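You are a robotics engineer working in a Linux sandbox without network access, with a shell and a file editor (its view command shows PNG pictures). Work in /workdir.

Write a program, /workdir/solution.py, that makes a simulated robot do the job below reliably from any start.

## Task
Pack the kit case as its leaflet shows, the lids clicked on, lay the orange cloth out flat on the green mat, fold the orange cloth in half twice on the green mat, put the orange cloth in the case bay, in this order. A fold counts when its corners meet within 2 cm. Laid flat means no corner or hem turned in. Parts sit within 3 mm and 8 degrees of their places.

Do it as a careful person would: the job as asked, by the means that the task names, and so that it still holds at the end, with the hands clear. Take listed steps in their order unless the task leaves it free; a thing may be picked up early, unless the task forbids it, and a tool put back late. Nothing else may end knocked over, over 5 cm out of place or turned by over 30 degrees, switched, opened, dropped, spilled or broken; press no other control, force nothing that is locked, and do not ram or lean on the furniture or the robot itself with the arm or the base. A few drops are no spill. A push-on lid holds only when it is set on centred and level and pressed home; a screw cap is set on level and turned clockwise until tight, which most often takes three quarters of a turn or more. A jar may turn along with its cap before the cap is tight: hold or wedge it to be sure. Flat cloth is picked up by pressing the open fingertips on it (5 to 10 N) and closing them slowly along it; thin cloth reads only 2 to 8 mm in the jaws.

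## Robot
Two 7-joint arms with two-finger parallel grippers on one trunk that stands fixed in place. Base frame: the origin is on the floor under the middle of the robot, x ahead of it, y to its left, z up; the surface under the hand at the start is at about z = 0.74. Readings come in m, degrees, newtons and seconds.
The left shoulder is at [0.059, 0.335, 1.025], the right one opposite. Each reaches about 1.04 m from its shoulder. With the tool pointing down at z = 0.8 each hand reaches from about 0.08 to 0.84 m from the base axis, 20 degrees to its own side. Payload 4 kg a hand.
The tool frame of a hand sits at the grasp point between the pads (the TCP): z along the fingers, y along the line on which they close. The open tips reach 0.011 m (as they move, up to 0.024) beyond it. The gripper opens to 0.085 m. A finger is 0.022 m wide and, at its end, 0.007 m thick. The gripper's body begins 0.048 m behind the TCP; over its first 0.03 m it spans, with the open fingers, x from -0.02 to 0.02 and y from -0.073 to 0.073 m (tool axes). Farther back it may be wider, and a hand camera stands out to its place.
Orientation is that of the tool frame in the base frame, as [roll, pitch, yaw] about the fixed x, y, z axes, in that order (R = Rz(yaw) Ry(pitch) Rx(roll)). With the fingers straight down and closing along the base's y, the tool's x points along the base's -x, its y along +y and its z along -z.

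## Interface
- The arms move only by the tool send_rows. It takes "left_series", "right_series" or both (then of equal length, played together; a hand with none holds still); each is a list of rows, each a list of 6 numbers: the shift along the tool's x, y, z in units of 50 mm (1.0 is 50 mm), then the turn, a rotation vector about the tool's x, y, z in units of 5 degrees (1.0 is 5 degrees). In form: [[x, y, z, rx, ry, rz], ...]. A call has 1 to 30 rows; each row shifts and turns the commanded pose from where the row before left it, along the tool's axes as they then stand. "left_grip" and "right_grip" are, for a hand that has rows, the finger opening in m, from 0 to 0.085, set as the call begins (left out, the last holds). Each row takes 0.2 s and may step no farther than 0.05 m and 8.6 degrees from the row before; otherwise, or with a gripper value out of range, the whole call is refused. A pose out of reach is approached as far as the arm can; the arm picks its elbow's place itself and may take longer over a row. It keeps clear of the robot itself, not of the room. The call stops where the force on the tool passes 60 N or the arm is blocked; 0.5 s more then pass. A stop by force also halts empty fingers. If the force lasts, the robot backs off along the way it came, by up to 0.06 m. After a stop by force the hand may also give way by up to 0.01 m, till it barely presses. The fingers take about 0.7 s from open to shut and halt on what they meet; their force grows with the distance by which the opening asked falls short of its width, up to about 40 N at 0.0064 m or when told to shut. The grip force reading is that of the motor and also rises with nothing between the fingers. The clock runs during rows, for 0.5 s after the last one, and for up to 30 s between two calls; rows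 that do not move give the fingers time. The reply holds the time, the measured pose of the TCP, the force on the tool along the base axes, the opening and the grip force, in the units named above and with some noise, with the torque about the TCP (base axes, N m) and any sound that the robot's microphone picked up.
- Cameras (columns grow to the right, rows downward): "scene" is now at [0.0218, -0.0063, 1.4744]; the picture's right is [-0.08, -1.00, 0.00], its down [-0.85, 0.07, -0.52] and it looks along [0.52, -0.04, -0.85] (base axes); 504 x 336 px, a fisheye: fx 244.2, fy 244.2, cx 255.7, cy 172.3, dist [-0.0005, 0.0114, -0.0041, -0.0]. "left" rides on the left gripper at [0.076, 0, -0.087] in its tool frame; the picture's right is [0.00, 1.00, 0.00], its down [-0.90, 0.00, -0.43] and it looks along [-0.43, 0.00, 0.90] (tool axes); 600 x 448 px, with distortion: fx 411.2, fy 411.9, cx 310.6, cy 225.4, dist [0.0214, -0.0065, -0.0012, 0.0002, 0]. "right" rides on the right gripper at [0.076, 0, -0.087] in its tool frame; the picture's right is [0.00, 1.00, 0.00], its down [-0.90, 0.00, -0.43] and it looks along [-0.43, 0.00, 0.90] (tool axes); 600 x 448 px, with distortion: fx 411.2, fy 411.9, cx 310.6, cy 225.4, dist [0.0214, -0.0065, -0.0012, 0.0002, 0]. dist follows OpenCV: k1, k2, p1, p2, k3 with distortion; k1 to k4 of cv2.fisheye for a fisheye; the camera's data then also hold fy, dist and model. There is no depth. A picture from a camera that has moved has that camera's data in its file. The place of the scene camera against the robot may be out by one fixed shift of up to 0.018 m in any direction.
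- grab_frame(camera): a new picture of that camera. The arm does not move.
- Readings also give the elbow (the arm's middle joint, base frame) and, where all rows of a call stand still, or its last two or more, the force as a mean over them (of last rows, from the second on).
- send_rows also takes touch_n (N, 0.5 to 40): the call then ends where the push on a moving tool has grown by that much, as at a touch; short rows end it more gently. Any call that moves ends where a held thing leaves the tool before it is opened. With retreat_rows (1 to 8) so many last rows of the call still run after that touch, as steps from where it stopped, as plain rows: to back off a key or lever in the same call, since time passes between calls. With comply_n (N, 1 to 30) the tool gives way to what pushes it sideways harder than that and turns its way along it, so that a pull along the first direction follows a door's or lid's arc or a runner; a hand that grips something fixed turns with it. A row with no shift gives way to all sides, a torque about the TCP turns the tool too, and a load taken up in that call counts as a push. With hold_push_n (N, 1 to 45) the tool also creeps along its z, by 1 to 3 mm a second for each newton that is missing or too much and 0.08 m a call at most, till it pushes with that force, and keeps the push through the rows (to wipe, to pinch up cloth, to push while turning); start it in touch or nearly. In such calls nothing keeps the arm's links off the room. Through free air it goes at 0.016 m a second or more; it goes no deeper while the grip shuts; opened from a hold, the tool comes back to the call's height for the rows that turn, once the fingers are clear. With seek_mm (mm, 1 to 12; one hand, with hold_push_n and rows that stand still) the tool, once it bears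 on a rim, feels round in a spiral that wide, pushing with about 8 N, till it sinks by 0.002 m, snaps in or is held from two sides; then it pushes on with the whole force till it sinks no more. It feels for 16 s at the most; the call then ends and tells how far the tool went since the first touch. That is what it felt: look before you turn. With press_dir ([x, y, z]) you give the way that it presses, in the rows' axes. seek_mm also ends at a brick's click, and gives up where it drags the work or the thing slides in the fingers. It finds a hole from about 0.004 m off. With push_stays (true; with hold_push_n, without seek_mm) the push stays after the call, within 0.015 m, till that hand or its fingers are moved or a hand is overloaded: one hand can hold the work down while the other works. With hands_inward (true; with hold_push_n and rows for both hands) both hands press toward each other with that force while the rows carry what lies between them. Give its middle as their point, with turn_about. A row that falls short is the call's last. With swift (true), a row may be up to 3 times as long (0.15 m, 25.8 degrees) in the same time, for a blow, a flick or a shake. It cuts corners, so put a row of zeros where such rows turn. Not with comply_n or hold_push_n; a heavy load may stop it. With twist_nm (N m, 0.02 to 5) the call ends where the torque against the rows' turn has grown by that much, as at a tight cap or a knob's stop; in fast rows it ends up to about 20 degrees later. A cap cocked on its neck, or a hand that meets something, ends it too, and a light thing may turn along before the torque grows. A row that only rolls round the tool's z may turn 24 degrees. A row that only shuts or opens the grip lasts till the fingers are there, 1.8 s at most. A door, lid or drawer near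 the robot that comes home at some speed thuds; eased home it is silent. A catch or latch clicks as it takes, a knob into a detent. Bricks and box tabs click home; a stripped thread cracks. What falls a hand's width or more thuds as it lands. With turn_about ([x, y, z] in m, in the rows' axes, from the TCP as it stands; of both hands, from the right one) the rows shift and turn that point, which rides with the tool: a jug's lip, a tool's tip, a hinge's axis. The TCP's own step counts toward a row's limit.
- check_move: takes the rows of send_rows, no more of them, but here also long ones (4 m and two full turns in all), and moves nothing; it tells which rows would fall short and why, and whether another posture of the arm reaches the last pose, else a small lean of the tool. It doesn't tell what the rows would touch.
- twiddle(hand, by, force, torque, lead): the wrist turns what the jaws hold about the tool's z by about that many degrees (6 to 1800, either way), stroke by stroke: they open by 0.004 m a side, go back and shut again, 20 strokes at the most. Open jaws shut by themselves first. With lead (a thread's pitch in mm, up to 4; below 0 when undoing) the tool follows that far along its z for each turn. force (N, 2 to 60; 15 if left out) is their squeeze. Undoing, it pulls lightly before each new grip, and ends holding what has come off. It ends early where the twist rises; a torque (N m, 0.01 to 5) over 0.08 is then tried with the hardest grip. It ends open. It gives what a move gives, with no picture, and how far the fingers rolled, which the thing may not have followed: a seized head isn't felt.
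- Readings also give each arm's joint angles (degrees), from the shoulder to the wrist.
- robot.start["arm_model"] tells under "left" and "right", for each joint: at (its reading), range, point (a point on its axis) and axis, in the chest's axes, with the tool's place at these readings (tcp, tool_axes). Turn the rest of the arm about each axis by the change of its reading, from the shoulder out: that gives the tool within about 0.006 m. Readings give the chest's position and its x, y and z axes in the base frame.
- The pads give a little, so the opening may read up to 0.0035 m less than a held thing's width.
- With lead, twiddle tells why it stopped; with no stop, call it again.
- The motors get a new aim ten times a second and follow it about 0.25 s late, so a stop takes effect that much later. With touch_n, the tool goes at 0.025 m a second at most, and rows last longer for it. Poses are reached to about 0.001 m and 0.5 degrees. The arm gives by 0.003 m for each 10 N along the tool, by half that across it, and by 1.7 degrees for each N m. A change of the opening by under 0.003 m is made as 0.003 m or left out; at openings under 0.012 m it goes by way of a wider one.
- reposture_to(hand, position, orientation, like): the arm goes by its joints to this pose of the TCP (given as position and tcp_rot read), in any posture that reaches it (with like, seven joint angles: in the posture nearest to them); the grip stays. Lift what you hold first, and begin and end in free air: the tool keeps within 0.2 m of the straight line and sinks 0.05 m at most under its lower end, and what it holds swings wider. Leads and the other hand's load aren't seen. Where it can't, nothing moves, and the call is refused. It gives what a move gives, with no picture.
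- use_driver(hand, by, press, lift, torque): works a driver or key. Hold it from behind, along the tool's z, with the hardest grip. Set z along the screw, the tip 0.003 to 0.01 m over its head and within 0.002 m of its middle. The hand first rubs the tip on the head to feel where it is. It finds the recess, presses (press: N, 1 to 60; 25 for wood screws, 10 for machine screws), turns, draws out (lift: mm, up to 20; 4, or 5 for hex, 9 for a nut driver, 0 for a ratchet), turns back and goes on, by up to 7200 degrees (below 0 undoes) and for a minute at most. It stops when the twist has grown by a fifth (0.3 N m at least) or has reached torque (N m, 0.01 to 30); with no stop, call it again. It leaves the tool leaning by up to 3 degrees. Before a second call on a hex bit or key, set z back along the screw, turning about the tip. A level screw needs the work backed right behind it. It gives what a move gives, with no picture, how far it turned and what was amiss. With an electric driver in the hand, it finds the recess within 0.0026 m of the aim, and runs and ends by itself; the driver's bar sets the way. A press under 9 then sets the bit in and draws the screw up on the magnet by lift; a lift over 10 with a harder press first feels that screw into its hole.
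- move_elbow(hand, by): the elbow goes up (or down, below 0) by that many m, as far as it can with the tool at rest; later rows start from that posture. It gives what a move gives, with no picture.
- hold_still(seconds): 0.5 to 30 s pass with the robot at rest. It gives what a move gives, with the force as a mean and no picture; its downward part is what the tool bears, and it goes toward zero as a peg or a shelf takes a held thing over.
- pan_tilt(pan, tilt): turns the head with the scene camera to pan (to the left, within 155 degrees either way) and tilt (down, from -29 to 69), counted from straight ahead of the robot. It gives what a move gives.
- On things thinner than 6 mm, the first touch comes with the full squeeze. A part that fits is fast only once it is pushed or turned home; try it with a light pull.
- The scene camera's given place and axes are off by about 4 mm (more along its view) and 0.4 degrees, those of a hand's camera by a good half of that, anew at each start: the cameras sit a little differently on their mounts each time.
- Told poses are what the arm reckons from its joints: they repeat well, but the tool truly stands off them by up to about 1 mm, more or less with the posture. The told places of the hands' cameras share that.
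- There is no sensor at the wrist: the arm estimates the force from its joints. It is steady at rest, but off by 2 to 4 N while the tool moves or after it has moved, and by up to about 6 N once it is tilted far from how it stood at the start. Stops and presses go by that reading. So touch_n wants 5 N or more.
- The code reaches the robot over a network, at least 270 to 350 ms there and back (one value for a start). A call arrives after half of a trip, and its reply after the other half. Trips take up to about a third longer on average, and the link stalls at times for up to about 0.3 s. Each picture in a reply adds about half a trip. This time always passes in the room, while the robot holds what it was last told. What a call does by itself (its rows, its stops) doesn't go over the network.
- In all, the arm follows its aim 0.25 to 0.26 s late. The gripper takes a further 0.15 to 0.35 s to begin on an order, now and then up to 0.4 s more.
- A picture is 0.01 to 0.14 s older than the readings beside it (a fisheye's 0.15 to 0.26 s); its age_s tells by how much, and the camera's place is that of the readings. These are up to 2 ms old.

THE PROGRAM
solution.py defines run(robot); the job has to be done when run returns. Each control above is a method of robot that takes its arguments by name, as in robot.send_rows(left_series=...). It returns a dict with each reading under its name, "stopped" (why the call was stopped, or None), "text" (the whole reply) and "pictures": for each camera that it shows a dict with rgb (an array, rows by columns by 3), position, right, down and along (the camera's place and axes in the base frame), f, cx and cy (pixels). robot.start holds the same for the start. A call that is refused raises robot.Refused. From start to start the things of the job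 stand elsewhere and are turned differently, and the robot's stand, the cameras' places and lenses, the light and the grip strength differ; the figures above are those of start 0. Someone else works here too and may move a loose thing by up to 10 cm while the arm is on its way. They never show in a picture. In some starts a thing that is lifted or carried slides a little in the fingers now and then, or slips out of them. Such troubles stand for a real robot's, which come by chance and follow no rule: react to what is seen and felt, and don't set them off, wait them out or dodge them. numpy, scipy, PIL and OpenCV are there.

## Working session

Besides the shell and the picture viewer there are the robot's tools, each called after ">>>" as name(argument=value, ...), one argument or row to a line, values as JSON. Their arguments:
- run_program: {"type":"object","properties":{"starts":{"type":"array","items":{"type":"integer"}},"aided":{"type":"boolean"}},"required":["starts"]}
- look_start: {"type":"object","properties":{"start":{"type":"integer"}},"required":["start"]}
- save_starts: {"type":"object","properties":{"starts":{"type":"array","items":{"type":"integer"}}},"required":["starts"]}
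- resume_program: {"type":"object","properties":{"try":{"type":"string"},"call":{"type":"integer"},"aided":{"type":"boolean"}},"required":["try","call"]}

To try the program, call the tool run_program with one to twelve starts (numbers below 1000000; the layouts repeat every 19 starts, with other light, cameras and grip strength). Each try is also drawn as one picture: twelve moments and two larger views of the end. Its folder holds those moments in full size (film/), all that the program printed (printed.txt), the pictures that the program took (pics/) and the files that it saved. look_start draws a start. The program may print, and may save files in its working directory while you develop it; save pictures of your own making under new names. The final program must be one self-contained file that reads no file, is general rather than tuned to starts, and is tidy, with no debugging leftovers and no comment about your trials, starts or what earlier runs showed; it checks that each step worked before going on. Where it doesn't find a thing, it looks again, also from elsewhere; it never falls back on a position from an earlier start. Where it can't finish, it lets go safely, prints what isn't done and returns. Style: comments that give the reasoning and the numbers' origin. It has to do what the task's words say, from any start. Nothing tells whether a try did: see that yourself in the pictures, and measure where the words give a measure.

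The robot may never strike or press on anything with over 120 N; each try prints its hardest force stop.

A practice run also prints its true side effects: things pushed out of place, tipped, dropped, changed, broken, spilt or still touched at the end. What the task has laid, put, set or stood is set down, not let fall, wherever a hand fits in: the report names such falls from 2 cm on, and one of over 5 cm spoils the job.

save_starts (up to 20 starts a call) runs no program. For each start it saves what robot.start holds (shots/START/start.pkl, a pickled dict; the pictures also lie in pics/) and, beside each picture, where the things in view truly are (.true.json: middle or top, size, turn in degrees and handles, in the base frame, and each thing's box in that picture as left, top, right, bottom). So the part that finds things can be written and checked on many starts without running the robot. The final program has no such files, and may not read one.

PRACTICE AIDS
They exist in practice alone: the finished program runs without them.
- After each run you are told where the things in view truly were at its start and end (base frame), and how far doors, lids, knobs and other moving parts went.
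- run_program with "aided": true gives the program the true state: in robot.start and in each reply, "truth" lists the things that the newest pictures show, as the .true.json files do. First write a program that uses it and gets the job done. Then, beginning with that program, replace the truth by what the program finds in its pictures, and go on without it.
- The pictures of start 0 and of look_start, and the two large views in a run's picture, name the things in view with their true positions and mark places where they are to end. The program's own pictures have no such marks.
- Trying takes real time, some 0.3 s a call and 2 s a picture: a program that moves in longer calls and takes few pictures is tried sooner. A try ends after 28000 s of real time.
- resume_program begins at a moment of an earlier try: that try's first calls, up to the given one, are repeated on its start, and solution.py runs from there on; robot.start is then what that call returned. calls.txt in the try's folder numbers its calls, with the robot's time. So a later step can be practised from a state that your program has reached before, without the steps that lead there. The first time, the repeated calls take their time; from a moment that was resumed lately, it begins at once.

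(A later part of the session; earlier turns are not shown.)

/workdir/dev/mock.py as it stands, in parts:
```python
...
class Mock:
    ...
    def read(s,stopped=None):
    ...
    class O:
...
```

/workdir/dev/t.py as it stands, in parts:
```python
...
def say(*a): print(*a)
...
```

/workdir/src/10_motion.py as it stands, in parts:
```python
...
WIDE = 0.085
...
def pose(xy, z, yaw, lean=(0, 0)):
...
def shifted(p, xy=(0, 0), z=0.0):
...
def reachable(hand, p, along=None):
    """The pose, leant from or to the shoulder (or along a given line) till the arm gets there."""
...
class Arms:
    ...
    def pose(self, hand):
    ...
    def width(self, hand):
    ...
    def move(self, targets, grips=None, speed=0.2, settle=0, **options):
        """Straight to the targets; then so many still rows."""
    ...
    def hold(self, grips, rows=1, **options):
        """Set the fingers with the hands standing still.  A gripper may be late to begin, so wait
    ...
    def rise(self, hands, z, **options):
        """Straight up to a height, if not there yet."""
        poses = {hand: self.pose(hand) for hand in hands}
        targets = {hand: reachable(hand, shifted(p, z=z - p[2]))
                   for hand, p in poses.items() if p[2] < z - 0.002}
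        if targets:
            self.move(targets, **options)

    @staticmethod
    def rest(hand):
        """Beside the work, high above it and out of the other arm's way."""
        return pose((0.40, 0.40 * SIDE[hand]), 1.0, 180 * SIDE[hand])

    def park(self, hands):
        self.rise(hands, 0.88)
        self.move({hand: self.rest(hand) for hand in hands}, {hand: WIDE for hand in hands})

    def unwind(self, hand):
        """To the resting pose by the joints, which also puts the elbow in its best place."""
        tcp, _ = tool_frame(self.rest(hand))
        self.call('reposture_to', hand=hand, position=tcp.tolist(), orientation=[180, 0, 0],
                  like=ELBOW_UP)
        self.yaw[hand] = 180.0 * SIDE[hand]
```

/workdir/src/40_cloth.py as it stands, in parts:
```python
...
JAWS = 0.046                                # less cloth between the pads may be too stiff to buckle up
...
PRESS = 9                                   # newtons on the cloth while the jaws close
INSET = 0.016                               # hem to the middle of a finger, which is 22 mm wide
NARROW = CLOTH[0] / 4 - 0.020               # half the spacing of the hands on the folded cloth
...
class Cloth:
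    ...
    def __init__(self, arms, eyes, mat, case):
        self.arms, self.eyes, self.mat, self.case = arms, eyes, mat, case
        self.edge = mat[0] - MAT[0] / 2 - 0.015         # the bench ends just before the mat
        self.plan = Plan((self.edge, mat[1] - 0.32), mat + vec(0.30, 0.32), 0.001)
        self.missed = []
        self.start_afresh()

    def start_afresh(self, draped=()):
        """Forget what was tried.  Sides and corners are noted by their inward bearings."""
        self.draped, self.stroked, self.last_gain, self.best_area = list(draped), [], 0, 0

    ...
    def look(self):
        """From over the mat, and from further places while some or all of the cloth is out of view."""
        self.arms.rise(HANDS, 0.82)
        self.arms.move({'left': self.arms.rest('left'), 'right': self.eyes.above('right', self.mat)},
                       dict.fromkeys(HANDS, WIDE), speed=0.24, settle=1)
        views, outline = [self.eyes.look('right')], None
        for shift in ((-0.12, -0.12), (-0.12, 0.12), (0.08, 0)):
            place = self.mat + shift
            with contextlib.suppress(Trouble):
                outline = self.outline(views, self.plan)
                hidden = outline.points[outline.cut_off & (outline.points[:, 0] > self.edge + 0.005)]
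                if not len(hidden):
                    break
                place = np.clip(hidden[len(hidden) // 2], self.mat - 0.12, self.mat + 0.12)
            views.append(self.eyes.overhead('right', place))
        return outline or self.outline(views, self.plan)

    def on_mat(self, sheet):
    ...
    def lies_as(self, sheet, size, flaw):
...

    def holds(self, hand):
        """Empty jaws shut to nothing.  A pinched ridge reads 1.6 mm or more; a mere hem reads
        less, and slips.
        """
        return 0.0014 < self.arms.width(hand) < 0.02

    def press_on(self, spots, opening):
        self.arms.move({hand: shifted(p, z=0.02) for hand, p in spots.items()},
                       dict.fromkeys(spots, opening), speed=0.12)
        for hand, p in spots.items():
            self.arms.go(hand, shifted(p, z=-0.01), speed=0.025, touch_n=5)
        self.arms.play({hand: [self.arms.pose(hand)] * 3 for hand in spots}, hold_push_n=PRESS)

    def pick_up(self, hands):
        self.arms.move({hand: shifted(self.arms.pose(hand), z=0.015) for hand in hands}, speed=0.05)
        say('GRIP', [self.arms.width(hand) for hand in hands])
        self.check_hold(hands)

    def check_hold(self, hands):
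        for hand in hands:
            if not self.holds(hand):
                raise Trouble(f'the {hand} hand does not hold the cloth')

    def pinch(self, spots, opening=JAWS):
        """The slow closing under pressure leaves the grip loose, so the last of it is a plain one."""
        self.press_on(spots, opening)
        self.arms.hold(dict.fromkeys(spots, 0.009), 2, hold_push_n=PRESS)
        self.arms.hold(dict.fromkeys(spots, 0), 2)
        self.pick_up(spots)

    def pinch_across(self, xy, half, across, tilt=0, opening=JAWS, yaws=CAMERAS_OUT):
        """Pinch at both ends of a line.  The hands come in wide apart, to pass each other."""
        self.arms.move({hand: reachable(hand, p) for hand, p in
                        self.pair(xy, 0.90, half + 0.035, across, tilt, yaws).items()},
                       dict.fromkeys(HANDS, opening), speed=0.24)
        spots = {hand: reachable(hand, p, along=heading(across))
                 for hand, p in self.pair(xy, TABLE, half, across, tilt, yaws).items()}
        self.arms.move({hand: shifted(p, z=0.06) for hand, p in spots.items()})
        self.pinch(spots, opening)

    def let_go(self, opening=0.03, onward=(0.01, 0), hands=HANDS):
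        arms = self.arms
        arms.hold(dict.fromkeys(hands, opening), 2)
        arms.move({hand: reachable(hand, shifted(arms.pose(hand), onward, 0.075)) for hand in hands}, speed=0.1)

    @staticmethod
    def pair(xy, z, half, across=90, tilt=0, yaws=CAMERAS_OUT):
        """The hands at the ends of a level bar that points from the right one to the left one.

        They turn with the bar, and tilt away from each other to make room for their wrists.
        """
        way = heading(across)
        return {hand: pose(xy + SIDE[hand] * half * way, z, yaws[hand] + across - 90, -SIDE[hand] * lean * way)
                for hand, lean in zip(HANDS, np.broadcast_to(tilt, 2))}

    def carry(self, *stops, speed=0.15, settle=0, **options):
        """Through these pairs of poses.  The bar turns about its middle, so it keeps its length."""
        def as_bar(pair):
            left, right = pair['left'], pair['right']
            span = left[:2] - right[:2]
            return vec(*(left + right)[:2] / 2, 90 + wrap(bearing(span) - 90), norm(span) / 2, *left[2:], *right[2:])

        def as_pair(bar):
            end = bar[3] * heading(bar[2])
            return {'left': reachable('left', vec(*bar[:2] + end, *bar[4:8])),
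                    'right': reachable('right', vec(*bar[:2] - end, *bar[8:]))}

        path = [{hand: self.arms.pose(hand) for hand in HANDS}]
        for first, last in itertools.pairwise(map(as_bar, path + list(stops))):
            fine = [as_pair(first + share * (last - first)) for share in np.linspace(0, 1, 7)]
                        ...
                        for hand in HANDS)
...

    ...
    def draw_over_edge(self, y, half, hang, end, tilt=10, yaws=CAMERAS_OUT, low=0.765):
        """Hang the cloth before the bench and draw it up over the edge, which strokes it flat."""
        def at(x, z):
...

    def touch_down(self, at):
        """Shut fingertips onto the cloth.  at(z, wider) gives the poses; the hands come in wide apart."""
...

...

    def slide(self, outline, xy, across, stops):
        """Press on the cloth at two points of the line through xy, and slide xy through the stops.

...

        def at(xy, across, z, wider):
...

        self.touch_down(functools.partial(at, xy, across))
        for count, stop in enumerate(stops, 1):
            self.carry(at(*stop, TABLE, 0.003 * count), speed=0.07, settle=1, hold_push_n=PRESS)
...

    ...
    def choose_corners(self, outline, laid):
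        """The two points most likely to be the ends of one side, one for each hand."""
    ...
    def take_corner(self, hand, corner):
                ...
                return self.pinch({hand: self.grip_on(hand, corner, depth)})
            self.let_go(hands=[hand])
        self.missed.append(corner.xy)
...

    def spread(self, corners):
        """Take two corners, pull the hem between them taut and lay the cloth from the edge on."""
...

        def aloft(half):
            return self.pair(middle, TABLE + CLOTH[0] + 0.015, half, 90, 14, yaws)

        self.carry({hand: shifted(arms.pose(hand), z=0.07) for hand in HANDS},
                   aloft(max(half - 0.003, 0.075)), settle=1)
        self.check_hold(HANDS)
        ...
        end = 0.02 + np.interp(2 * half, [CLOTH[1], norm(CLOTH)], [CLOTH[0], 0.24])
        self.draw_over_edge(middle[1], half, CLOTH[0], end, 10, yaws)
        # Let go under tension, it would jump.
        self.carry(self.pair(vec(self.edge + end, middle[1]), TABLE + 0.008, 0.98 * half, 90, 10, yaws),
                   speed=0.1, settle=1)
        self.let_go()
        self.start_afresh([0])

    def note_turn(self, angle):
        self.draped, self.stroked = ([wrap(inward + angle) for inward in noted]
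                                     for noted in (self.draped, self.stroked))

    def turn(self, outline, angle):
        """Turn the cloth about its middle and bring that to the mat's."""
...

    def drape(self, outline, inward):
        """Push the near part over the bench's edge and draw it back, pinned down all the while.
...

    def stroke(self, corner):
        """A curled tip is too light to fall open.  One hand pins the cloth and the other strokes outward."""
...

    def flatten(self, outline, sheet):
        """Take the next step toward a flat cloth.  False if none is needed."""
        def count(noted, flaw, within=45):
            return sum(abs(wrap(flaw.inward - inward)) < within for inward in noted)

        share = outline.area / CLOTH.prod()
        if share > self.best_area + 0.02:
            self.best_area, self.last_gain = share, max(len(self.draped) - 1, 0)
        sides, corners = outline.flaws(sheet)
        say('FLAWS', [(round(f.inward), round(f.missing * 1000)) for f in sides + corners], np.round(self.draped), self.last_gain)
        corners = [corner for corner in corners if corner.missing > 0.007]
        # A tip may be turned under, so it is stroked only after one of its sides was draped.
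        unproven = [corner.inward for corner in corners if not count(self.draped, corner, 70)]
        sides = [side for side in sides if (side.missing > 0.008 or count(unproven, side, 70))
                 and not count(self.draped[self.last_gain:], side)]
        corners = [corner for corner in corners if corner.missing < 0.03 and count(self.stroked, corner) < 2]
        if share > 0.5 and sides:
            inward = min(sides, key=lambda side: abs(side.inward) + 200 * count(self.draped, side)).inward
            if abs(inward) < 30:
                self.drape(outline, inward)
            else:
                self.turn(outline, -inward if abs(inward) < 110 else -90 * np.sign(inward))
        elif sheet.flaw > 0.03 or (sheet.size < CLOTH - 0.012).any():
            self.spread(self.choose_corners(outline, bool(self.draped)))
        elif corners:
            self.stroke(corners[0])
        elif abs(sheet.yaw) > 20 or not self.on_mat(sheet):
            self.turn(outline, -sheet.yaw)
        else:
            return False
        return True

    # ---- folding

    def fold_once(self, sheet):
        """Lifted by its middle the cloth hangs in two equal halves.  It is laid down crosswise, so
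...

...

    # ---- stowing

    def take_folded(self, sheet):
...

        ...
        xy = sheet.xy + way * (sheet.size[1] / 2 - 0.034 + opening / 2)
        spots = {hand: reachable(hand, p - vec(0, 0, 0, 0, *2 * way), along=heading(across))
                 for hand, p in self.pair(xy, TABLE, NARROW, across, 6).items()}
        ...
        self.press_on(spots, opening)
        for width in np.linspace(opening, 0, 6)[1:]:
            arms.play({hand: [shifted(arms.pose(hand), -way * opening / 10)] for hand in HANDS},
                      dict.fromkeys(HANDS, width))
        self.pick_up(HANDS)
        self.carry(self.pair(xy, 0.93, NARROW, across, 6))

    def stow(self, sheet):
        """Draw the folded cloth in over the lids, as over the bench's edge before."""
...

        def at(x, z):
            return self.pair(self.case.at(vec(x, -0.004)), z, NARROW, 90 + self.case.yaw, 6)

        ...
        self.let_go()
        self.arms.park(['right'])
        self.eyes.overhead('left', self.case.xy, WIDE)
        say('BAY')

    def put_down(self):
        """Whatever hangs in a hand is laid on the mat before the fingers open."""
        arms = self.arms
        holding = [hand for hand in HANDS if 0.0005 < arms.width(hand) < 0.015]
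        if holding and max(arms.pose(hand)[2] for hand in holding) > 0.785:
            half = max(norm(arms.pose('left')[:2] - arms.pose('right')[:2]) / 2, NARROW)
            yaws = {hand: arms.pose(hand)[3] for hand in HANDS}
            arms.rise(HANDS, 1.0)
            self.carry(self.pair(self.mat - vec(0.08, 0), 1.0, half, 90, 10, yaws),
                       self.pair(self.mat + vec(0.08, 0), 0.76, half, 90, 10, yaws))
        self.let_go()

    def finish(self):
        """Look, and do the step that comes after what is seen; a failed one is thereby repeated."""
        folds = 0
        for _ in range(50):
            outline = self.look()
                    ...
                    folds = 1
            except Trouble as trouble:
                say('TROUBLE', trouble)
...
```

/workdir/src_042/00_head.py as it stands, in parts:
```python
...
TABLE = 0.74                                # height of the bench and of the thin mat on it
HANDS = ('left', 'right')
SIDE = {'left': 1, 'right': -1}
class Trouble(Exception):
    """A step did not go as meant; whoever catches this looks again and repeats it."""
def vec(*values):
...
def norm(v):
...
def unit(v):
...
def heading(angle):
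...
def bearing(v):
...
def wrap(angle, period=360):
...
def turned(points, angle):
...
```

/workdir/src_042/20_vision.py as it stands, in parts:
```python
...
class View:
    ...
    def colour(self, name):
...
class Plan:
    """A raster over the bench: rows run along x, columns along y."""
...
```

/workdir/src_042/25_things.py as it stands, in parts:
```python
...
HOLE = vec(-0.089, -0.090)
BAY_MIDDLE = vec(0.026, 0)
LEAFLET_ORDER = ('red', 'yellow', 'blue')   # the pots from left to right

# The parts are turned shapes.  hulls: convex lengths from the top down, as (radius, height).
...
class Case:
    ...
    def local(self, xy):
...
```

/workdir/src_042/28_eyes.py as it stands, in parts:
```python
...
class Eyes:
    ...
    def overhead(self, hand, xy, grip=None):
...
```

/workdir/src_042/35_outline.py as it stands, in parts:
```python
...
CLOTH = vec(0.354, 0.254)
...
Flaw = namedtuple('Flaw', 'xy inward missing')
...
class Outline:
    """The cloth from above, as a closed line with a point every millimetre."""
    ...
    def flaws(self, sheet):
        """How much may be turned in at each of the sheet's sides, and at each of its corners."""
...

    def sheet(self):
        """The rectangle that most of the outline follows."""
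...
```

View /workdir/v/a.png

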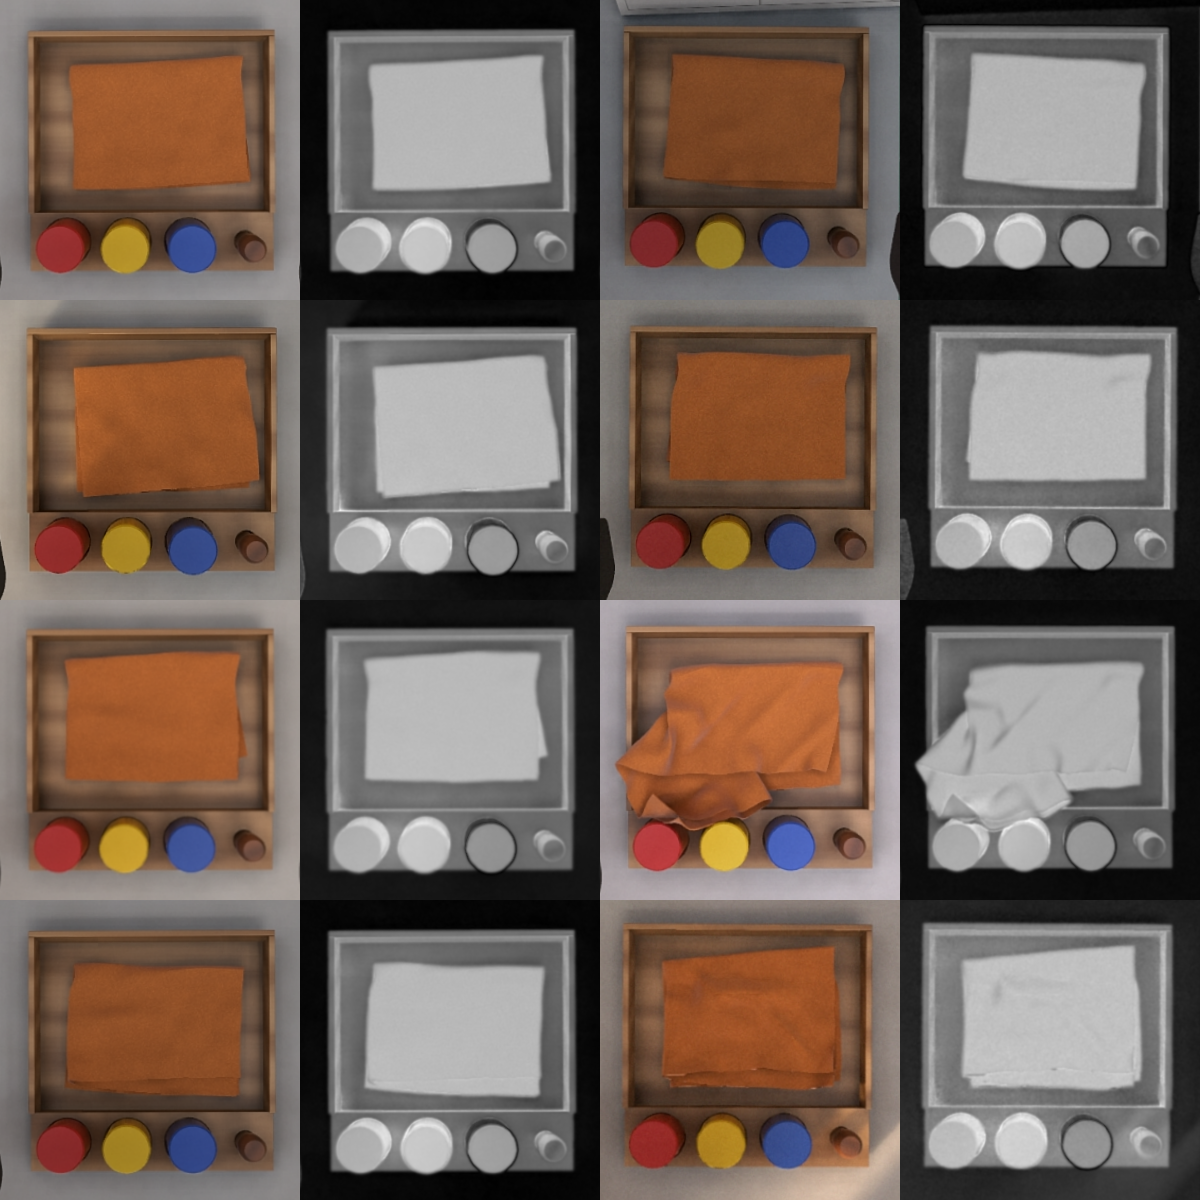

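```bash
cd /workdir
python - <<'E'
import re
p='src/35_outline.py'; s=open(p).read()
s=s.replace('''    def sheet(self):''','''    def halving_line(self, sheet, along):
        """A point and the bearing of the line midway between the two ends that lie along that way.

        The cloth keeps a slight shear, so that line is not always square to its sides.
        """
        x, y = turned(self.points - sheet.xy, -along).T
        ends = abs(y) < 0.8 * abs(y).max()
        slope, offset = np.mean([np.polyfit(y[end], x[end], 1) for end in (ends & (x > 0), ends & (x < 0))], 0)
        return sheet.xy + offset * heading(along), along + 90 - np.degrees(np.arctan(slope))

    def sheet(self):''')
open(p,'w').write(s)

p='src/25_things.py'; s=open(p).read()
s=s.replace("BAY_MIDDLE = vec(0.026, 0)\n","BAY_MIDDLE = vec(0.026, 0)\nBAY = vec(0.172, 0.228)\n")
open(p,'w').write(s)

p='src/10_motion.py'; s=open(p).read()
s=s.replace('''        self.yaw[hand] = 180.0 * SIDE[hand]
''','''        self.yaw[hand] = 180.0 * SIDE[hand]

    def keep_posture(self, hand):
        """The arm picks its elbow's place itself and may swing it right over.  Call this at rest."""
        if abs(self.readings[hand + '_joint angles'][2]) > 60:
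            self.unwind(hand)
''')
open(p,'w').write(s)

p='src/40_cloth.py'; s=open(p).read()
def sub(a,b,new):
    global s
    i=s.index(a); j=s.index(b,i); s=s[:i]+new+s[j:]
s=s.replace('''INSET = 0.016 ''','''ONE_LAYER, TWO_LAYERS = 0.0014, 0.0029      # the least that a pinched ridge reads; a mere hem reads less
INSET = 0.016 ''')
s=s.replace('''        self.missed = []
        self.start_afresh()

''','''        self.missed = []                                # corners that could not be pinched
        self.folds = self.thin_pinches = 0
        self.start_afresh()

''',1)
s=s.replace('''        self.draped, self.stroked, self.last_gain, self.best_area = list(draped), [], 0, 0''','''        self.draped, self.last_gain, self.best_area = list(draped), 0, 0''')
s=s.replace('''        views, outline = [self.eyes.look('right')], None
''','''        self.arms.keep_posture('left')
        views, outline = [self.eyes.look('right')], None
''')
sub('    def holds(self, hand):','    def press_on(','')
sub('    def pick_up(','    @staticmethod\n    def pair(','''    def pick_up(self, hands):
        self.arms.move({hand: shifted(self.arms.pose(hand), z=0.015) for hand in hands},
                       dict.fromkeys(hands, 0), speed=0.05)
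        say('GRIP', [self.arms.width(hand) for hand in hands])
        self.check_hold(hands)

    def check_hold(self, hands):
        for hand in hands:
            if not ONE_LAYER < self.arms.width(hand) < 0.02:
                raise Trouble(f'the {hand} hand does not hold the cloth')

    def pinch(self, spots, opening=JAWS, least=ONE_LAYER):
        """The slow closing under pressure leaves the grip loose, so the last of it is a plain one.

        If it caught too little, the fingers open under pressure, which smooths the ridge out again.
        """
        arms = self.arms
        self.press_on(spots, opening)
        arms.hold(dict.fromkeys(spots, 0.009), 2, hold_push_n=PRESS)
        arms.hold(dict.fromkeys(spots, 0), 2)
        if min(map(arms.width, spots)) < least:
            say('GRIP thin', [arms.width(hand) for hand in spots])
            arms.hold(dict.fromkeys(spots, opening + 0.004), 3, hold_push_n=PRESS)
            raise Trouble('the pinch caught too little')
        self.pick_up(spots)

    def come_over(self, at, opening):
        """To 6 cm over a pair of spots.  at(z, wider) gives it; the hands come in wide apart."""
        self.arms.move({hand: reachable(hand, p) for hand, p in at(0.89, 0.035).items()},
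                       dict.fromkeys(HANDS, opening), speed=0.24)
        line = unit((at(TABLE, 0)['left'] - at(TABLE, 0)['right'])[:2])
        spots = {hand: reachable(hand, p, line if opening else None) for hand, p in at(TABLE, 0).items()}
        self.arms.move({hand: reachable(hand, shifted(p, z=0.06)) for hand, p in spots.items()})
        return spots

    def let_go(self, hands=HANDS):
        arms = self.arms
        arms.hold(dict.fromkeys(hands, 0.03), 2)
        arms.move({hand: reachable(hand, shifted(arms.pose(hand), (0.01, 0), 0.075)) for hand in hands}, speed=0.1)

''')
sub('    def touch_down(','    def slide(','')
s=s.replace("        self.touch_down(functools.partial(at, xy, across))\n","        self.press_on(self.come_over(functools.partial(at, xy, across), 0), 0)\n")
s=s.replace("self.let_go(hands=[hand])","self.let_go([hand])")
s=s.replace('''            return self.pair(middle, TABLE + CLOTH[0] + 0.015, half, 90, 14, yaws)
''','''            return self.pair(middle, TABLE + CLOTH[0] + 0.015, half, 90, self.room_tilt(half) + 3, yaws)
''')
s=s.replace("aloft(max(half - 0.003, 0.075))","aloft(max(half - 0.003, 0.05))")
s=s.replace('''        self.draw_over_edge(middle[1], half, CLOTH[0], end, 10, yaws)
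''','''        tilt = self.room_tilt(half)
        self.draw_over_edge(middle[1], half, CLOTH[0], end, tilt, yaws)
''')
s=s.replace("0.98 * half, 90, 10, yaws)","0.98 * half, 90, tilt, yaws)")
s=s.replace('''        self.let_go()
        self.start_afresh([0])
''','''        self.let_go()
        self.folds = 0
        self.start_afresh([0])
''')
s=s.replace('''    def carry(self, *stops''','''    @staticmethod
    def room_tilt(half):
        """The tilt that keeps two grippers apart, however they are turned."""
        return np.interp(half, [0.05, 0.07], [18, 10])

    def carry(self, *stops''')
sub('    def note_turn(','    def turn(','''    def note_turn(self, angle):
        self.draped = [wrap(inward + angle) for inward in self.draped]

''')
sub('    def stroke(','    # ---- folding','''    def flatten(self, outline, sheet):
        """Take the next step toward a flat cloth.  False if none is needed."""
        def count(noted, flaw, within=45):
            return sum(abs(wrap(flaw.inward - inward)) < within for inward in noted)

        share = outline.area / CLOTH.prod()
        if share > self.best_area + 0.02:
            self.best_area, self.last_gain = share, max(len(self.draped) - 1, 0)
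        sides, corners = outline.flaws(sheet)
        say('FLAWS', [(round(f.inward), round(f.missing * 1000)) for f in sides + corners], np.round(self.draped), self.last_gain)
        # A blunt corner may be turned in.  If it stays so after a drape, it is only puckered.
        unproven = [corner.inward for corner in corners
                    if corner.missing > 0.007 and not count(self.draped, corner, 70) or corner.missing > 0.014]
        sides = [side for side in sides if (side.missing > 0.008 or count(unproven, side, 70))
                 and not count(self.draped[self.last_gain:], side)]
        if share > 0.5 and sides:
            inward = min(sides, key=lambda side: abs(side.inward) + 200 * count(self.draped, side)).inward
            if abs(inward) < 30:
                self.drape(outline, inward)
            else:
                self.turn(outline, -inward if abs(inward) < 110 else -90 * np.sign(inward))
        elif sheet.flaw > 0.02 or (sheet.size < CLOTH - 0.010).any():
            self.spread(self.choose_corners(outline, bool(self.draped)))
        elif abs(sheet.yaw) > 20 or not self.on_mat(sheet):
            self.turn(outline, -sheet.yaw)
        else:
            return False
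        return True

''')
sub('    def fold_once(','    # ---- stowing','''    def topple(self, way):
        """Open, and sweep the standing ridge over with the rear fingers."""
        arms = self.arms
        arms.hold(dict.fromkeys(HANDS, 0.035), 2)
        self.carry(*({hand: pose(p[:2] + far * way, 0.758, p[3], p[4:]) for hand in HANDS for p in [arms.pose(hand)]}
                     for far in (0.01, 0.04)), speed=0.04)
        arms.rise(HANDS, 0.82)

    def fold_once(self, outline, sheet):
        """Lifted by its middle the cloth hangs in two equal halves.  It is laid down crosswise, so
        that the hands can stand side by side for the second fold.
        """
        hang, half, yaws = CLOTH[0] / 2, CLOTH[1] / 2 - INSET, {'left': 270, 'right': -90}
        xy, across = outline.halving_line(sheet, sheet.yaw)
        self.pinch(self.come_over(lambda z, wider: self.pair(xy, z, half + wider, across, 0, yaws), JAWS))
        self.folds = 1
        top, turn = TABLE + hang + 0.01, bearing(self.mat) + 25
        way = heading(turn + 90)
        end = vec(self.edge + 0.18, self.mat[1] + 0.05) + way * hang / 2
        start = end - way * (hang + 0.07)
        self.carry(self.pair(xy, top + 0.025, half, across, 0, yaws),
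                   self.pair(start, top + 0.02, half, turn, 0, yaws), settle=5)
        self.check_hold(HANDS)
        self.carry(*(self.pair(xy, z, half, turn, 0, yaws) for xy, z in self.slope(start, end, top, 0.75)[1:]),
                   speed=0.1)
        self.topple(way)

    def fold_again(self, outline, sheet):
        """The same through two layers.  In a taller ridge than 40 mm of cloth makes, the lower layer
        would lag behind the upper.  After two thin readings it is the gripper that reads low.
        """
        hang, opening, tilt = CLOTH[1] / 2, 0.040, 6
        xy, across = outline.halving_line(sheet, wrap(sheet.yaw + 45, 180) - 45)
        spots = self.come_over(lambda z, wider: self.pair(xy, z, NARROW + wider, across, tilt), opening)
        self.thin_pinches += 1
        self.pinch(spots, opening, TWO_LAYERS if self.thin_pinches <= 2 else ONE_LAYER)
        self.folds, self.thin_pinches = 2, 0
        self.carry(self.pair(xy, TABLE + hang + 0.03, NARROW, across, tilt))
        y = self.mat[1] + 0.06
        self.draw_over_edge(y, NARROW, hang, 0.21, tilt)
        self.carry(self.pair(vec(self.edge + 0.21, y), 0.753, NARROW, 90, tilt), speed=0.1, settle=1)
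        self.topple(vec(1, 0))

''')
sub('        spots = {hand: reachable(hand, p - vec(0, 0, 0, 0, *2 * way)','        for width in np.linspace','''        self.press_on(self.come_over(lambda z, wider: {
            hand: p - vec(0, 0, 0, 0, *2 * way) for hand, p in self.pair(xy, z, NARROW + wider, across, 6).items()},
            opening), opening)
''')
s=s.replace('''        self.pick_up(HANDS)
        self.carry(self.pair(xy, 0.93''','''        arms.hold(dict.fromkeys(HANDS, 0), 2)
        self.pick_up(HANDS)
        self.carry(self.pair(xy, 0.93''')
s=s.replace("vec(x, -0.004)","vec(x, 0.003)")
sub("        self.arms.park(['right'])\n        self.eyes.overhead('left', self.case.xy, WIDE)",'    def put_down(','''        self.arms.park(['right'])

    def in_bay(self):
        """The outline of the cloth on the case, whose wood has its hue but only half its saturation."""
        view = self.eyes.overhead('left', self.case.xy, WIDE)
        mask = cv2.morphologyEx(view.colour('cloth') * (view.saturation > 0.6), cv2.MORPH_OPEN, np.ones((5, 5)))
        return Outline([view], [mask], Plan(self.case.xy - 0.2, self.case.xy + 0.2, 0.001), TABLE + 0.015)

    def stowed(self, outline):
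        sheet = outline.sheet()
        say('BAY', sheet.size.round(4), round(sheet.flaw, 4), (abs(self.case.local(outline.points) - BAY_MIDDLE) - BAY / 2).max(0).round(4))
        return ((abs(self.case.local(outline.points) - BAY_MIDDLE) < BAY / 2 + 0.003).all()
                and abs(sheet.size - CLOTH / 2).max() < 0.015 and sheet.flaw < 0.02)

''')
s=s.replace('''            half = max(norm(arms.pose('left')[:2] - arms.pose('right')[:2]) / 2, NARROW)
            yaws = {hand: arms.pose(hand)[3] for hand in HANDS}
''','''            half = max(norm(arms.pose('left')[:2] - arms.pose('right')[:2]) / 2, 0.05)
            yaws, tilt = {hand: arms.pose(hand)[3] for hand in HANDS}, self.room_tilt(half)
''').replace("half, 90, 10, yaws),\n                       self.pair(self.mat + vec(0.08, 0), 0.76, half, 90, 10, yaws))","half, 90, tilt, yaws),\n                       self.pair(self.mat + vec(0.08, 0), 0.76, half, 90, tilt, yaws))")
sub('        folds = 0\n        for _ in range(50)','            except Trouble as trouble:','''        for _ in range(60):
            outline = self.look()
            sheet = outline.sheet()
            say('SHEET', round(outline.area / CLOTH.prod(), 3), sheet.xy.round(4), round(sheet.yaw, 1), sheet.size.round(4), round(sheet.flaw, 4))
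            try:
                if self.folds == 2 and self.lies_as(sheet, CLOTH / 2, 0.016):
                    self.stow(sheet)
                    if self.stowed(self.in_bay()):
                        return
                    raise SystemExit('dev stop')
                elif self.folds and self.lies_as(sheet, vec(CLOTH[1], CLOTH[0] / 2), 0.016):
                    self.fold_again(outline, sheet)
                elif self.folds:
                    raise SystemExit('dev stop')
                elif not self.flatten(outline, sheet):
                    self.fold_once(outline, sheet)
''')
open(p,'w').write(s)
E
sed -n '/def take_folded/,/def stow(/p' src/40_cloth.py; cat dev/mock.py dev/t15.py
```

```text
    def take_folded(self, sheet):
        """Take all four layers by the far edge, which is the fold.

        A pinch from both sides would lift the top layers only.  So the near fingers pin the pile
        down and stay, while the far ones plough under its edge: the hands follow the closing.
        """
        arms, across = self.arms, 90 + wrap(sheet.yaw - 90, 180)
        way, opening = heading(across - 90), 0.040
        xy = sheet.xy + way * (sheet.size[1] / 2 - 0.034 + opening / 2)
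        self.press_on(self.come_over(lambda z, wider: {
            hand: p - vec(0, 0, 0, 0, *2 * way) for hand, p in self.pair(xy, z, NARROW + wider, across, 6).items()},
            opening), opening)
        for width in np.linspace(opening, 0, 6)[1:]:
            arms.play({hand: [shifted(arms.pose(hand), -way * opening / 10)] for hand in HANDS},
                      dict.fromkeys(HANDS, width))
        arms.hold(dict.fromkeys(HANDS, 0), 2)
        self.pick_up(HANDS)
        self.carry(self.pair(xy, 0.93, NARROW, across, 6))

    def stow(self, sheet):
exec(open('/workdir/dev/t.py').read())
class Mock:
    class Refused(Exception): pass
    def __init__(s,verbose=False):
        s.F={h:tool_frame(Arms.rest(h)) for h in HANDS}; s.w={h:.085 for h in HANDS}; s.t=0; s.n=0; s.start=s.read(); s.verbose=verbose; s.paths=[]; s.span=.35
    def read(s,stopped=None):
        r={'stopped':stopped,'text':'','clock':s.t}
        for h in HANDS:
            r[h+'_position']=s.F[h][0]; r[h+'_tcp_rot']=Rotation.from_matrix(s.F[h][1]).as_euler('xyz',degrees=True); r[h+'_grip_width']=max(s.w[h],.0019); r[h+'_contact_force']=[0,0,0]; r[h+'_finger_force']=0
        return r
    def send_rows(s,**a):
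        s.n+=1; stopped=None; N=max(len(a.get(h+'_series',[])) for h in HANDS); assert 1<=N<=30
        for h in HANDS:
            if h+'_grip' in a: s.w[h]=a[h+'_grip']; assert h+'_series' in a
        for k in range(N):
            for h in HANDS:
                if h+'_series' not in a: continue
                r=np.array(a[h+'_series'][k]); assert norm(r[:3])<=1 and norm(r[3:])*5<=8.6,(h,r)
                p,R=s.F[h]; s.F[h]=(p+R@r[:3]*.05,R@Rotation.from_rotvec(r[3:]*5,degrees=True).as_matrix())
                if 'touch_n' in a and (s.F[h][0]+TIP*s.F[h][1][:,2])[2]<.7415: stopped='as much as was asked'
            if 'touch_n' in a and len([h for h in HANDS if h+'_series' in a])==2 and norm(s.F['left'][0]-s.F['right'][0])>s.span: stopped='as much as was asked'; s.span=.2
            s.t+=.2; s.paths.append(dict(s.F))
            if stopped: break
        s.t+=.85
        return s.read(stopped)
def fake(mat,verbose=True):
    m=Mock(); arms=Arms(m); arms.yaw={h:180.*SIDE[h] for h in HANDS}; eyes=Eyes(arms); eyes.look=lambda c:None
    play=arms.play
    def p(paths,*a,**k):
        r=play(paths,*a,**k)
        if verbose and len(next(iter(paths.values())))>2: print(m.n,round(m.t),len(next(iter(paths.values()))),*[h[0]+' %.3f %.3f %.3f %.0f %.0f %.0f'%tuple(arms.pose(h))+' r%.0f'%yaw_room(h,arms.pose(h)) for h in paths],k or '')
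        return r
    arms.play=p
    return m,Cloth(arms,eyes,vec(*mat),Case(vec(*mat)+(.06,.365),0))
if __name__=='__main__':
    mat=vec(*eval(sys.argv[1])); m,c=fake(mat); e=c.edge
    cs={'left':Corner(mat+(.03,.06),-60,.9,0),'right':Corner(mat+(.1,-.06),110,.9,0)}
    class O:
        def corners(s): return list(cs.values())
    c.outline=lambda *a:O(); m.span=.23
    O.middle=mat-(.03,0); O.points=O.middle+rectangle(CLOTH); O.chord=lambda s,xy,w:(0.005,.09)
    c.spread(dict(cs)); print('turn'); c.turn(O(),-100); c.turn(O(),100); print('drape'); c.drape(O(),25)
    for k,i in enumerate((45,135,-135,-45)): print('stroke',i); c.stroke(Flaw(O.points[k],i,.01))
    if len(sys.argv)>2:
        S=Sheet(vec(c.edge+.215,mat[1]+.01),1.,CLOTH,0); print('f1'); c.fold_once(S)
        print('f2'); c.fold_again(Sheet(vec(c.edge+.18,mat[1]+.05),bearing(mat)+25,vec(.253,.1755),0)); print('stow'); c.stow(Sheet(vec(c.edge+.15,mat[1]+.06),-89,CLOTH/2,0)); c.put_down()
# offline: run the flatten policy's decision on saved states
exec(open('/workdir/dev/ds.py').read())
for d in dataset():
    if d['run'][:3] not in sys.argv[1:]: continue
    c,v,o=prep(d); c.draped=[0]
    for n in('drape','turn','spread','stroke'): setattr(c,n,lambda *a,n=n:print('  ->',n,a[-1] if n in('turn','drape') else ''))
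    print(d['run'],d['k'],round(o.area/CLOTH.prod(),2),end=' '); c.flatten(o,o.sheet())
```

```bash
cd /workdir; python - <<'E'
p='src/40_cloth.py'; s=open(p).read()
s=s.replace("arms.hold(dict.fromkeys(hands, 0.03), 2)\n        arms.move({hand: reachable(hand, shifted(arms.pose(hand), (0.01","arms.hold({hand: np.clip(arms.width(hand), 0.03, WIDE) for hand in hands}, 2)\n        arms.move({hand: reachable(hand, shifted(arms.pose(hand), (0.01")
s=s.replace("self.mat[1] + 0.05) + way * hang / 2","self.mat[1] + 0.04) + way * hang / 2").replace("for far in (0.01, 0.04))","for far in (0.01, 0.037))")
open(p,'w').write(s)
p='dev/mock.py'; s=open(p).read()
s=s.replace("r[h+'_finger_force']=0","r[h+'_finger_force']=0; r[h+'_joint angles']=[0]*7").replace("max(s.w[h],.0019)","max(s.w[h],.0031)")
s=s.replace("    for k,i in enumerate((45,135,-135,-45)): print('stroke',i); c.stroke(Flaw(O.points[k],i,.01))\n","    O.halving_line=lambda s,sheet,along:(sheet.xy,along+90)\n").replace("c.fold_once(S)","c.fold_once(O(),S)").replace("c.fold_again(Sheet","c.fold_again(O(),Sheet")
open(p,'w').write(s)
E
python dev/mock.py .685,-.065 all | cut -c1-140 | tail -52; grep -l TROUBLE runs/0[2-4]*/log.txt | while read f; do awk -v f=$f '/PACKED/{exit} /^TROUBLE|^END/{print f, $0}' $f; done | cut -c1-160
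```

```text
36 72 15 l 0.730 -0.002 0.740 130 4 -6 r147 r 0.588 -0.122 0.740 -230 3 2 r98 {'hold_push_n': 9}
37 74 5 l 0.730 -0.002 0.820 130 6 -7 r147 r 0.588 -0.122 0.820 -230 3 2 r98 
39 76 3 l 0.728 -0.004 0.800 130 5 -6 r147 r 0.590 -0.120 0.800 -230 3 2 r98 
41 79 6 l 0.728 -0.004 0.740 130 4 -6 r147 {'touch_n': 5}
42 81 7 r 0.590 -0.120 0.739 -230 3 2 r98 {'touch_n': 5}
43 83 3 l 0.728 -0.004 0.740 130 4 -6 r147 r 0.590 -0.120 0.739 -230 3 2 r98 {'hold_push_n': 9}
44 86 15 l 0.580 -0.002 0.740 230 3 -2 r87 r 0.722 -0.122 0.740 -130 -3 2 r138 {'hold_push_n': 9}
45 88 5 l 0.580 -0.002 0.820 230 3 -2 r87 r 0.722 -0.122 0.820 -130 -2 3 r138 
drape
46 90 5 l 0.687 0.094 0.890 205 2 -3 r124 r 0.793 -0.133 0.890 -155 11 7 r160 
47 92 3 l 0.702 0.062 0.800 205 2 -3 r122 r 0.778 -0.101 0.800 -155 7 6 r163 
49 95 7 l 0.702 0.062 0.739 205 2 -3 r122 {'touch_n': 5}
50 96 6 r 0.778 -0.101 0.740 -155 6 6 r163 {'touch_n': 5}
51 98 3 l 0.702 0.062 0.739 205 2 -3 r122 r 0.778 -0.101 0.740 -155 6 6 r163 {'hold_push_n': 9}
53 104 24 l 0.470 0.033 0.740 180 -0 -4 r134 r 0.470 -0.153 0.740 -180 0 4 r146 {'hold_push_n': 9}
54 109 19 l 0.721 0.036 0.740 180 1 -4 r146 r 0.721 -0.156 0.740 -180 0 4 r155 {'hold_push_n': 9}
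55 111 5 l 0.721 0.036 0.820 180 2 -5 r146 r 0.721 -0.156 0.820 -180 0 4 r155 
f1
56 114 13 l 0.652 0.091 0.890 271 -0 -0 r57 r 0.658 -0.201 0.890 -89 0 0 r92 
57 116 3 l 0.653 0.056 0.800 271 -0 -0 r54 r 0.657 -0.166 0.800 -89 0 0 r95 
59 119 7 l 0.653 0.056 0.739 271 -0 -0 r54 {'touch_n': 5}
60 120 6 r 0.657 -0.166 0.740 -89 0 0 r95 {'touch_n': 5}
61 122 3 l 0.653 0.056 0.739 271 -0 -0 r54 r 0.657 -0.166 0.740 -89 0 0 r95 {'hold_push_n': 9}
GRIP [0.0031, 0.0031]
69 136 25 l 0.778 -0.137 0.947 200 27 -18 r117 r 0.569 -0.212 0.947 -160 0 0 r164 
71 142 21 l 0.695 0.096 0.750 200 -0 -0 r130 r 0.486 0.021 0.750 -160 0 0 r150 
73 145 6 l 0.683 0.130 0.758 200 -0 -0 r132 r 0.473 0.056 0.758 -160 0 0 r146 
f2
75 150 12 l 0.585 0.083 0.890 290 2 -6 r35 r 0.655 -0.113 0.890 -250 -2 6 r79 
76 151 3 l 0.597 0.050 0.800 290 2 -6 r32 r 0.643 -0.080 0.800 -250 -2 6 r76 
78 154 7 l 0.597 0.050 0.739 290 2 -6 r32 {'touch_n': 5}
79 156 6 r 0.643 -0.080 0.740 -250 -2 6 r76 {'touch_n': 5}
80 157 3 l 0.597 0.050 0.739 290 2 -6 r32 r 0.643 -0.080 0.740 -250 -2 6 r76 {'hold_push_n': 9}
GRIP [0.0031, 0.0031]
87 167 5 l 0.597 0.050 0.897 290 2 -6 r32 r 0.643 -0.080 0.897 -250 -2 6 r76 
88 169 9 l 0.400 0.063 0.882 270 0 -6 r41 r 0.400 -0.073 0.882 -270 -0 6 r43 
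89 172 7 l 0.475 0.064 0.778 270 0 -6 r47 r 0.475 -0.073 0.778 -270 -0 6 r48 
90 174 7 l 0.635 0.063 0.765 270 0 -6 r55 r 0.635 -0.074 0.765 -270 -0 6 r56 
93 178 6 l 0.687 0.064 0.758 270 -0 -6 r57 r 0.687 -0.074 0.758 -270 -0 6 r57 
stow
96 182 3 l 0.638 0.064 0.800 271 -2 -6 r54 r 0.641 -0.073 0.800 -269 -2 6 r57 
98 185 6 l 0.638 0.064 0.740 271 -2 -6 r54 {'touch_n': 5}
99 187 6 r 0.641 -0.073 0.740 -269 -2 6 r57 {'touch_n': 5}
100 188 3 l 0.638 0.064 0.740 271 -2 -6 r54 r 0.641 -0.073 0.740 -269 -2 6 r57 {'hold_push_n': 9}
GRIP [0.0031, 0.0031]
111 202 6 l 0.638 0.064 0.930 271 0 -6 r54 r 0.641 -0.073 0.930 -269 -0 6 r57 
112 205 11 l 0.600 0.372 0.930 270 -0 -6 r84 r 0.600 0.234 0.930 -270 10 17 r34 
113 208 11 l 0.705 0.371 0.815 270 0 -6 r83 r 0.705 0.234 0.815 -270 18 22 r39 
114 211 13 l 0.812 0.371 0.757 270 8 -6 r83 r 0.812 0.234 0.757 -270 32 30 r43 
116 214 4 l 0.822 0.371 0.832 270 11 -5 r83 r 0.822 0.235 0.832 -270 34 32 r43 
118 220 20 r 0.400 -0.400 1.000 -180 -0 0 r159 
120 223 4 l 0.832 0.371 0.907 270 16 -5 r83 r 0.410 -0.400 1.075 -180 -0 0 r160 
runs/026_start20/log.txt TROUBLE the red pot is not in the jaws
runs/026_start20/log.txt TROUBLE the red pot is not in the jaws
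runs/026_start20/log.txt TROUBLE the red pot is not in the jaws
runs/026_start20/log.txt TROUBLE the yellow pot is not in the jaws
runs/026_start20/log.txt TROUBLE the yellow pot is not in the jaws
runs/026_start20/log.txt TROUBLE the yellow pot is not in the jaws
runs/026_start20/log.txt TROUBLE the blue pot is not in the jaws
runs/026_start20/log.txt TROUBLE the blue pot is not in the jaws
runs/026_start20/log.txt TROUBLE the blue pot is not in the jaws
runs/026_start20/log.txt TROUBLE the red lid is not in the jaws
runs/026_start20/log.txt TROUBLE the red lid is not in the jaws
runs/026_start20/log.txt TROUBLE the red lid is not in the jaws
runs/026_start20/log.txt TROUBLE the yellow lid is not in the jaws
runs/026_start20/log.txt TROUBLE the yellow lid is not in the jaws
runs/026_start20/log.txt TROUBLE the yellow lid is not in the jaws
runs/026_start20/log.txt TROUBLE the blue lid is not in the jaws
runs/026_start20/log.txt TROUBLE the blue lid is not in the jaws
runs/026_start20/log.txt TROUBLE the blue lid is not in the jaws
runs/026_start20/log.txt TROUBLE the dark pusher is not in the jaws
runs/026_start20/log.txt TROUBLE the dark pusher is not in the jaws
runs/026_start20/log.txt TROUBLE the dark pusher is not in the jaws
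runs/026_start22/log.txt TROUBLE the red pot is not in the jaws
runs/026_start22/log.txt TROUBLE the red pot is not in the jaws
runs/026_start22/log.txt TROUBLE the red pot is not in the jaws
runs/026_start22/log.txt TROUBLE the yellow pot is not in the jaws
runs/026_start22/log.txt TROUBLE the yellow pot is not in the jaws
runs/026_start22/log.txt TROUBLE the yellow pot is not in the jaws
runs/026_start22/log.txt TROUBLE the blue pot is not in the jaws
runs/026_start22/log.txt TROUBLE the blue pot is not in the jaws
runs/026_start22/log.txt TROUBLE the blue pot is not in the jaws
runs/026_start22/log.txt TROUBLE the red lid is not in the jaws
runs/026_start22/log.txt TROUBLE the red lid is not in the jaws
runs/026_start22/log.txt TROUBLE the red lid is not in the jaws
runs/026_start22/log.txt TROUBLE the yellow lid is not in the jaws
runs/026_start22/log.txt TROUBLE the yellow lid is not in the jaws
runs/026_start22/log.txt TROUBLE the yellow lid is not in the jaws
runs/026_start22/log.txt TROUBLE the blue lid is not in the jaws
runs/026_start22/log.txt TROUBLE the blue lid is not in the jaws
runs/026_start22/log.txt TROUBLE the blue lid is not in the jaws
runs/026_start22/log.txt TROUBLE the dark pusher is not in the jaws
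runs/026_start22/log.txt TROUBLE the dark pusher is not in the jaws
runs/026_start22/log.txt TROUBLE the dark pusher is not in the jaws
runs/026_start24/log.txt TROUBLE the red pot is not in the jaws
runs/026_start24/log.txt TROUBLE the red pot is not in the jaws
runs/026_start24/log.txt TROUBLE the red pot is not in the jaws
runs/026_start24/log.txt TROUBLE the yellow pot is not in the jaws
runs/026_start24/log.txt TROUBLE the yellow pot is not in the jaws
runs/026_start24/log.txt TROUBLE the yellow pot is not in the jaws
runs/026_start24/log.txt TROUBLE the blue pot is not in the jaws
runs/026_start24/log.txt TROUBLE the blue pot is not in the jaws
runs/026_start24/log.txt TROUBLE the blue pot is not in the jaws
runs/026_start24/log.txt TROUBLE the red lid is not in the jaws
runs/026_start24/log.txt TROUBLE the red lid is not in the jaws
runs/026_start24/log.txt TROUBLE the red lid is not in the jaws
runs/026_start24/log.txt TROUBLE the yellow lid is not in the jaws
runs/026_start24/log.txt TROUBLE the yellow lid is not in the jaws
runs/026_start24/log.txt TROUBLE the yellow lid is not in the jaws
runs/026_start24/log.txt TROUBLE the blue lid is not in the jaws
runs/026_start24/log.txt TROUBLE the blue lid is not in the jaws
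runs/026_start24/log.txt TROUBLE the blue lid is not in the jaws
runs/026_start24/log.txt TROUBLE the dark pusher is not in the jaws
runs/026_start24/log.txt TROUBLE the dark pusher is not in the jaws
runs/026_start24/log.txt TROUBLE the dark pusher is not in the jaws
runs/026_start26/log.txt TROUBLE the red pot is not in the jaws
runs/026_start26/log.txt TROUBLE the red pot is not in the jaws
runs/026_start26/log.txt TROUBLE the red pot is not in the jaws
runs/026_start26/log.txt TROUBLE the yellow pot is not in the jaws
runs/026_start26/log.txt TROUBLE the yellow pot is not in the jaws
runs/026_start26/log.txt TROUBLE the yellow pot is not in the jaws
runs/026_start26/log.txt TROUBLE the blue pot is not in the jaws
runs/026_start26/log.txt TROUBLE the blue pot is not in the jaws
runs/026_start26/log.txt TROUBLE the blue pot is not in the jaws
runs/026_start26/log.txt TROUBLE the red lid is not in the jaws
runs/026_start26/log.txt TROUBLE the red lid is not in the jaws
runs/026_start26/log.txt TROUBLE the red lid is not in the jaws
runs/026_start26/log.txt TROUBLE the yellow lid is not in the jaws
runs/026_start26/log.txt TROUBLE the yellow lid is not in the jaws
runs/026_start26/log.txt TROUBLE the yellow lid is not in the jaws
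runs/026_start26/log.txt TROUBLE the blue lid is not in the jaws
runs/026_start26/log.txt TROUBLE the blue lid is not in the jaws
runs/026_start26/log.txt TROUBLE the blue lid is not in the jaws
runs/026_start26/log.txt TROUBLE the dark pusher is not in the jaws
runs/026_start26/log.txt TROUBLE the dark pusher is not in the jaws
runs/026_start26/log.txt TROUBLE the dark pusher is not in the jaws
runs/027_start20/log.txt TROUBLE the dark pusher does not sit right
runs/027_start20/log.txt TROUBLE the dark pusher is not to be found
runs/027_start20/log.txt TROUBLE the dark pusher is not to be found
runs/027_start27/log.txt TROUBLE the dark pusher does not sit right
runs/027_start27/log.txt TROUBLE the dark pusher is not to be found
runs/027_start27/log.txt TROUBLE the dark pusher is not to be found
runs/027_start29/log.txt TROUBLE the dark pusher does not sit right
runs/027_start29/log.txt TROUBLE the dark pusher is not to be found
runs/027_start29/log.txt TROUBLE the dark pusher is not to be found
runs/027_start32/log.txt TROUBLE the dark pusher does not sit right
runs/027_start32/log.txt TROUBLE the dark pusher is not to be found
runs/027_start32/log.txt TROUBLE the dark pusher is not to be found
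runs/031_start20/log.txt TROUBLE stopped in row 8 (right hand): the held thing left the tool; the commanded pose is now the measured one
runs/031_start20/log.txt END TROUBLE the fold is not neat
runs/033_start38/log.txt TROUBLE the red pot does not go in
runs/033_start38/log.txt TROUBLE the red pot is not to be found
runs/033_start38/log.txt TROUBLE the red pot is not to be found
runs/033_start38/log.txt END the red pot could not be packed
runs/033_start39/log.txt TROUBLE the red pot is not in the jaws
runs/033_start40/log.txt TROUBLE the red lid is not in the jaws
runs/033_start41/log.txt TROUBLE the red lid does not sit right
runs/033_start41/log.txt TROUBLE the red lid is not to be found
runs/033_start41/log.txt TROUBLE the red lid is not to be found
runs/033_start41/log.txt END the red lid could not be packed
runs/033_start42/log.txt TROUBLE the blue pot is not in the jaws
runs/033_start43/log.txt TROUBLE stopped in row 5 (left hand): the held thing left the tool; the commanded pose is now the measured one
runs/033_start43/log.txt TROUBLE the dark pusher is not to be found
runs/033_start43/log.txt TROUBLE the dark pusher is not to be found
runs/033_start43/log.txt END the dark pusher could not be packed
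runs/033_start46/log.txt TROUBLE the blue pot is not in the jaws
runs/033_start49/log.txt TROUBLE the yellow pot is not in the jaws
runs/036_start44/log.txt TROUBLE the cloth shows no corner to take
runs/036_start44/log.txt TROUBLE the right hand does not hold the cloth
runs/036_start44/log.txt TROUBLE stopped in row 2 (right hand): the held thing left the tool; the commanded pose is now the measured one
runs/036_start44/log.txt TROUBLE the cloth shows no corner to take
runs/036_start44/log.txt TROUBLE the right hand does not hold the cloth
runs/036_start44/log.txt TROUBLE the cloth shows no corner to take
runs/036_start44/log.txt TROUBLE the cloth shows no corner to take
runs/039_start44/log.txt TROUBLE the cloth shows no corner to take
runs/039_start44/log.txt TROUBLE the cloth shows no corner to take
runs/039_start44/log.txt TROUBLE the cloth shows no corner to take
runs/039_start44/log.txt TROUBLE the cloth shows no corner to take
runs/039_start44/log.txt TROUBLE the cloth shows no corner to take
runs/039_start44/log.txt TROUBLE the cloth shows no corner to take
runs/039_start44/log.txt END real time up
runs/040_start44/log.txt TROUBLE the right hand did not get its corner
runs/042_start69/log.txt TROUBLE the yellow pot is not in the jaws
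runs/042_start73/log.txt TROUBLE the yellow lid is not in the jaws
```

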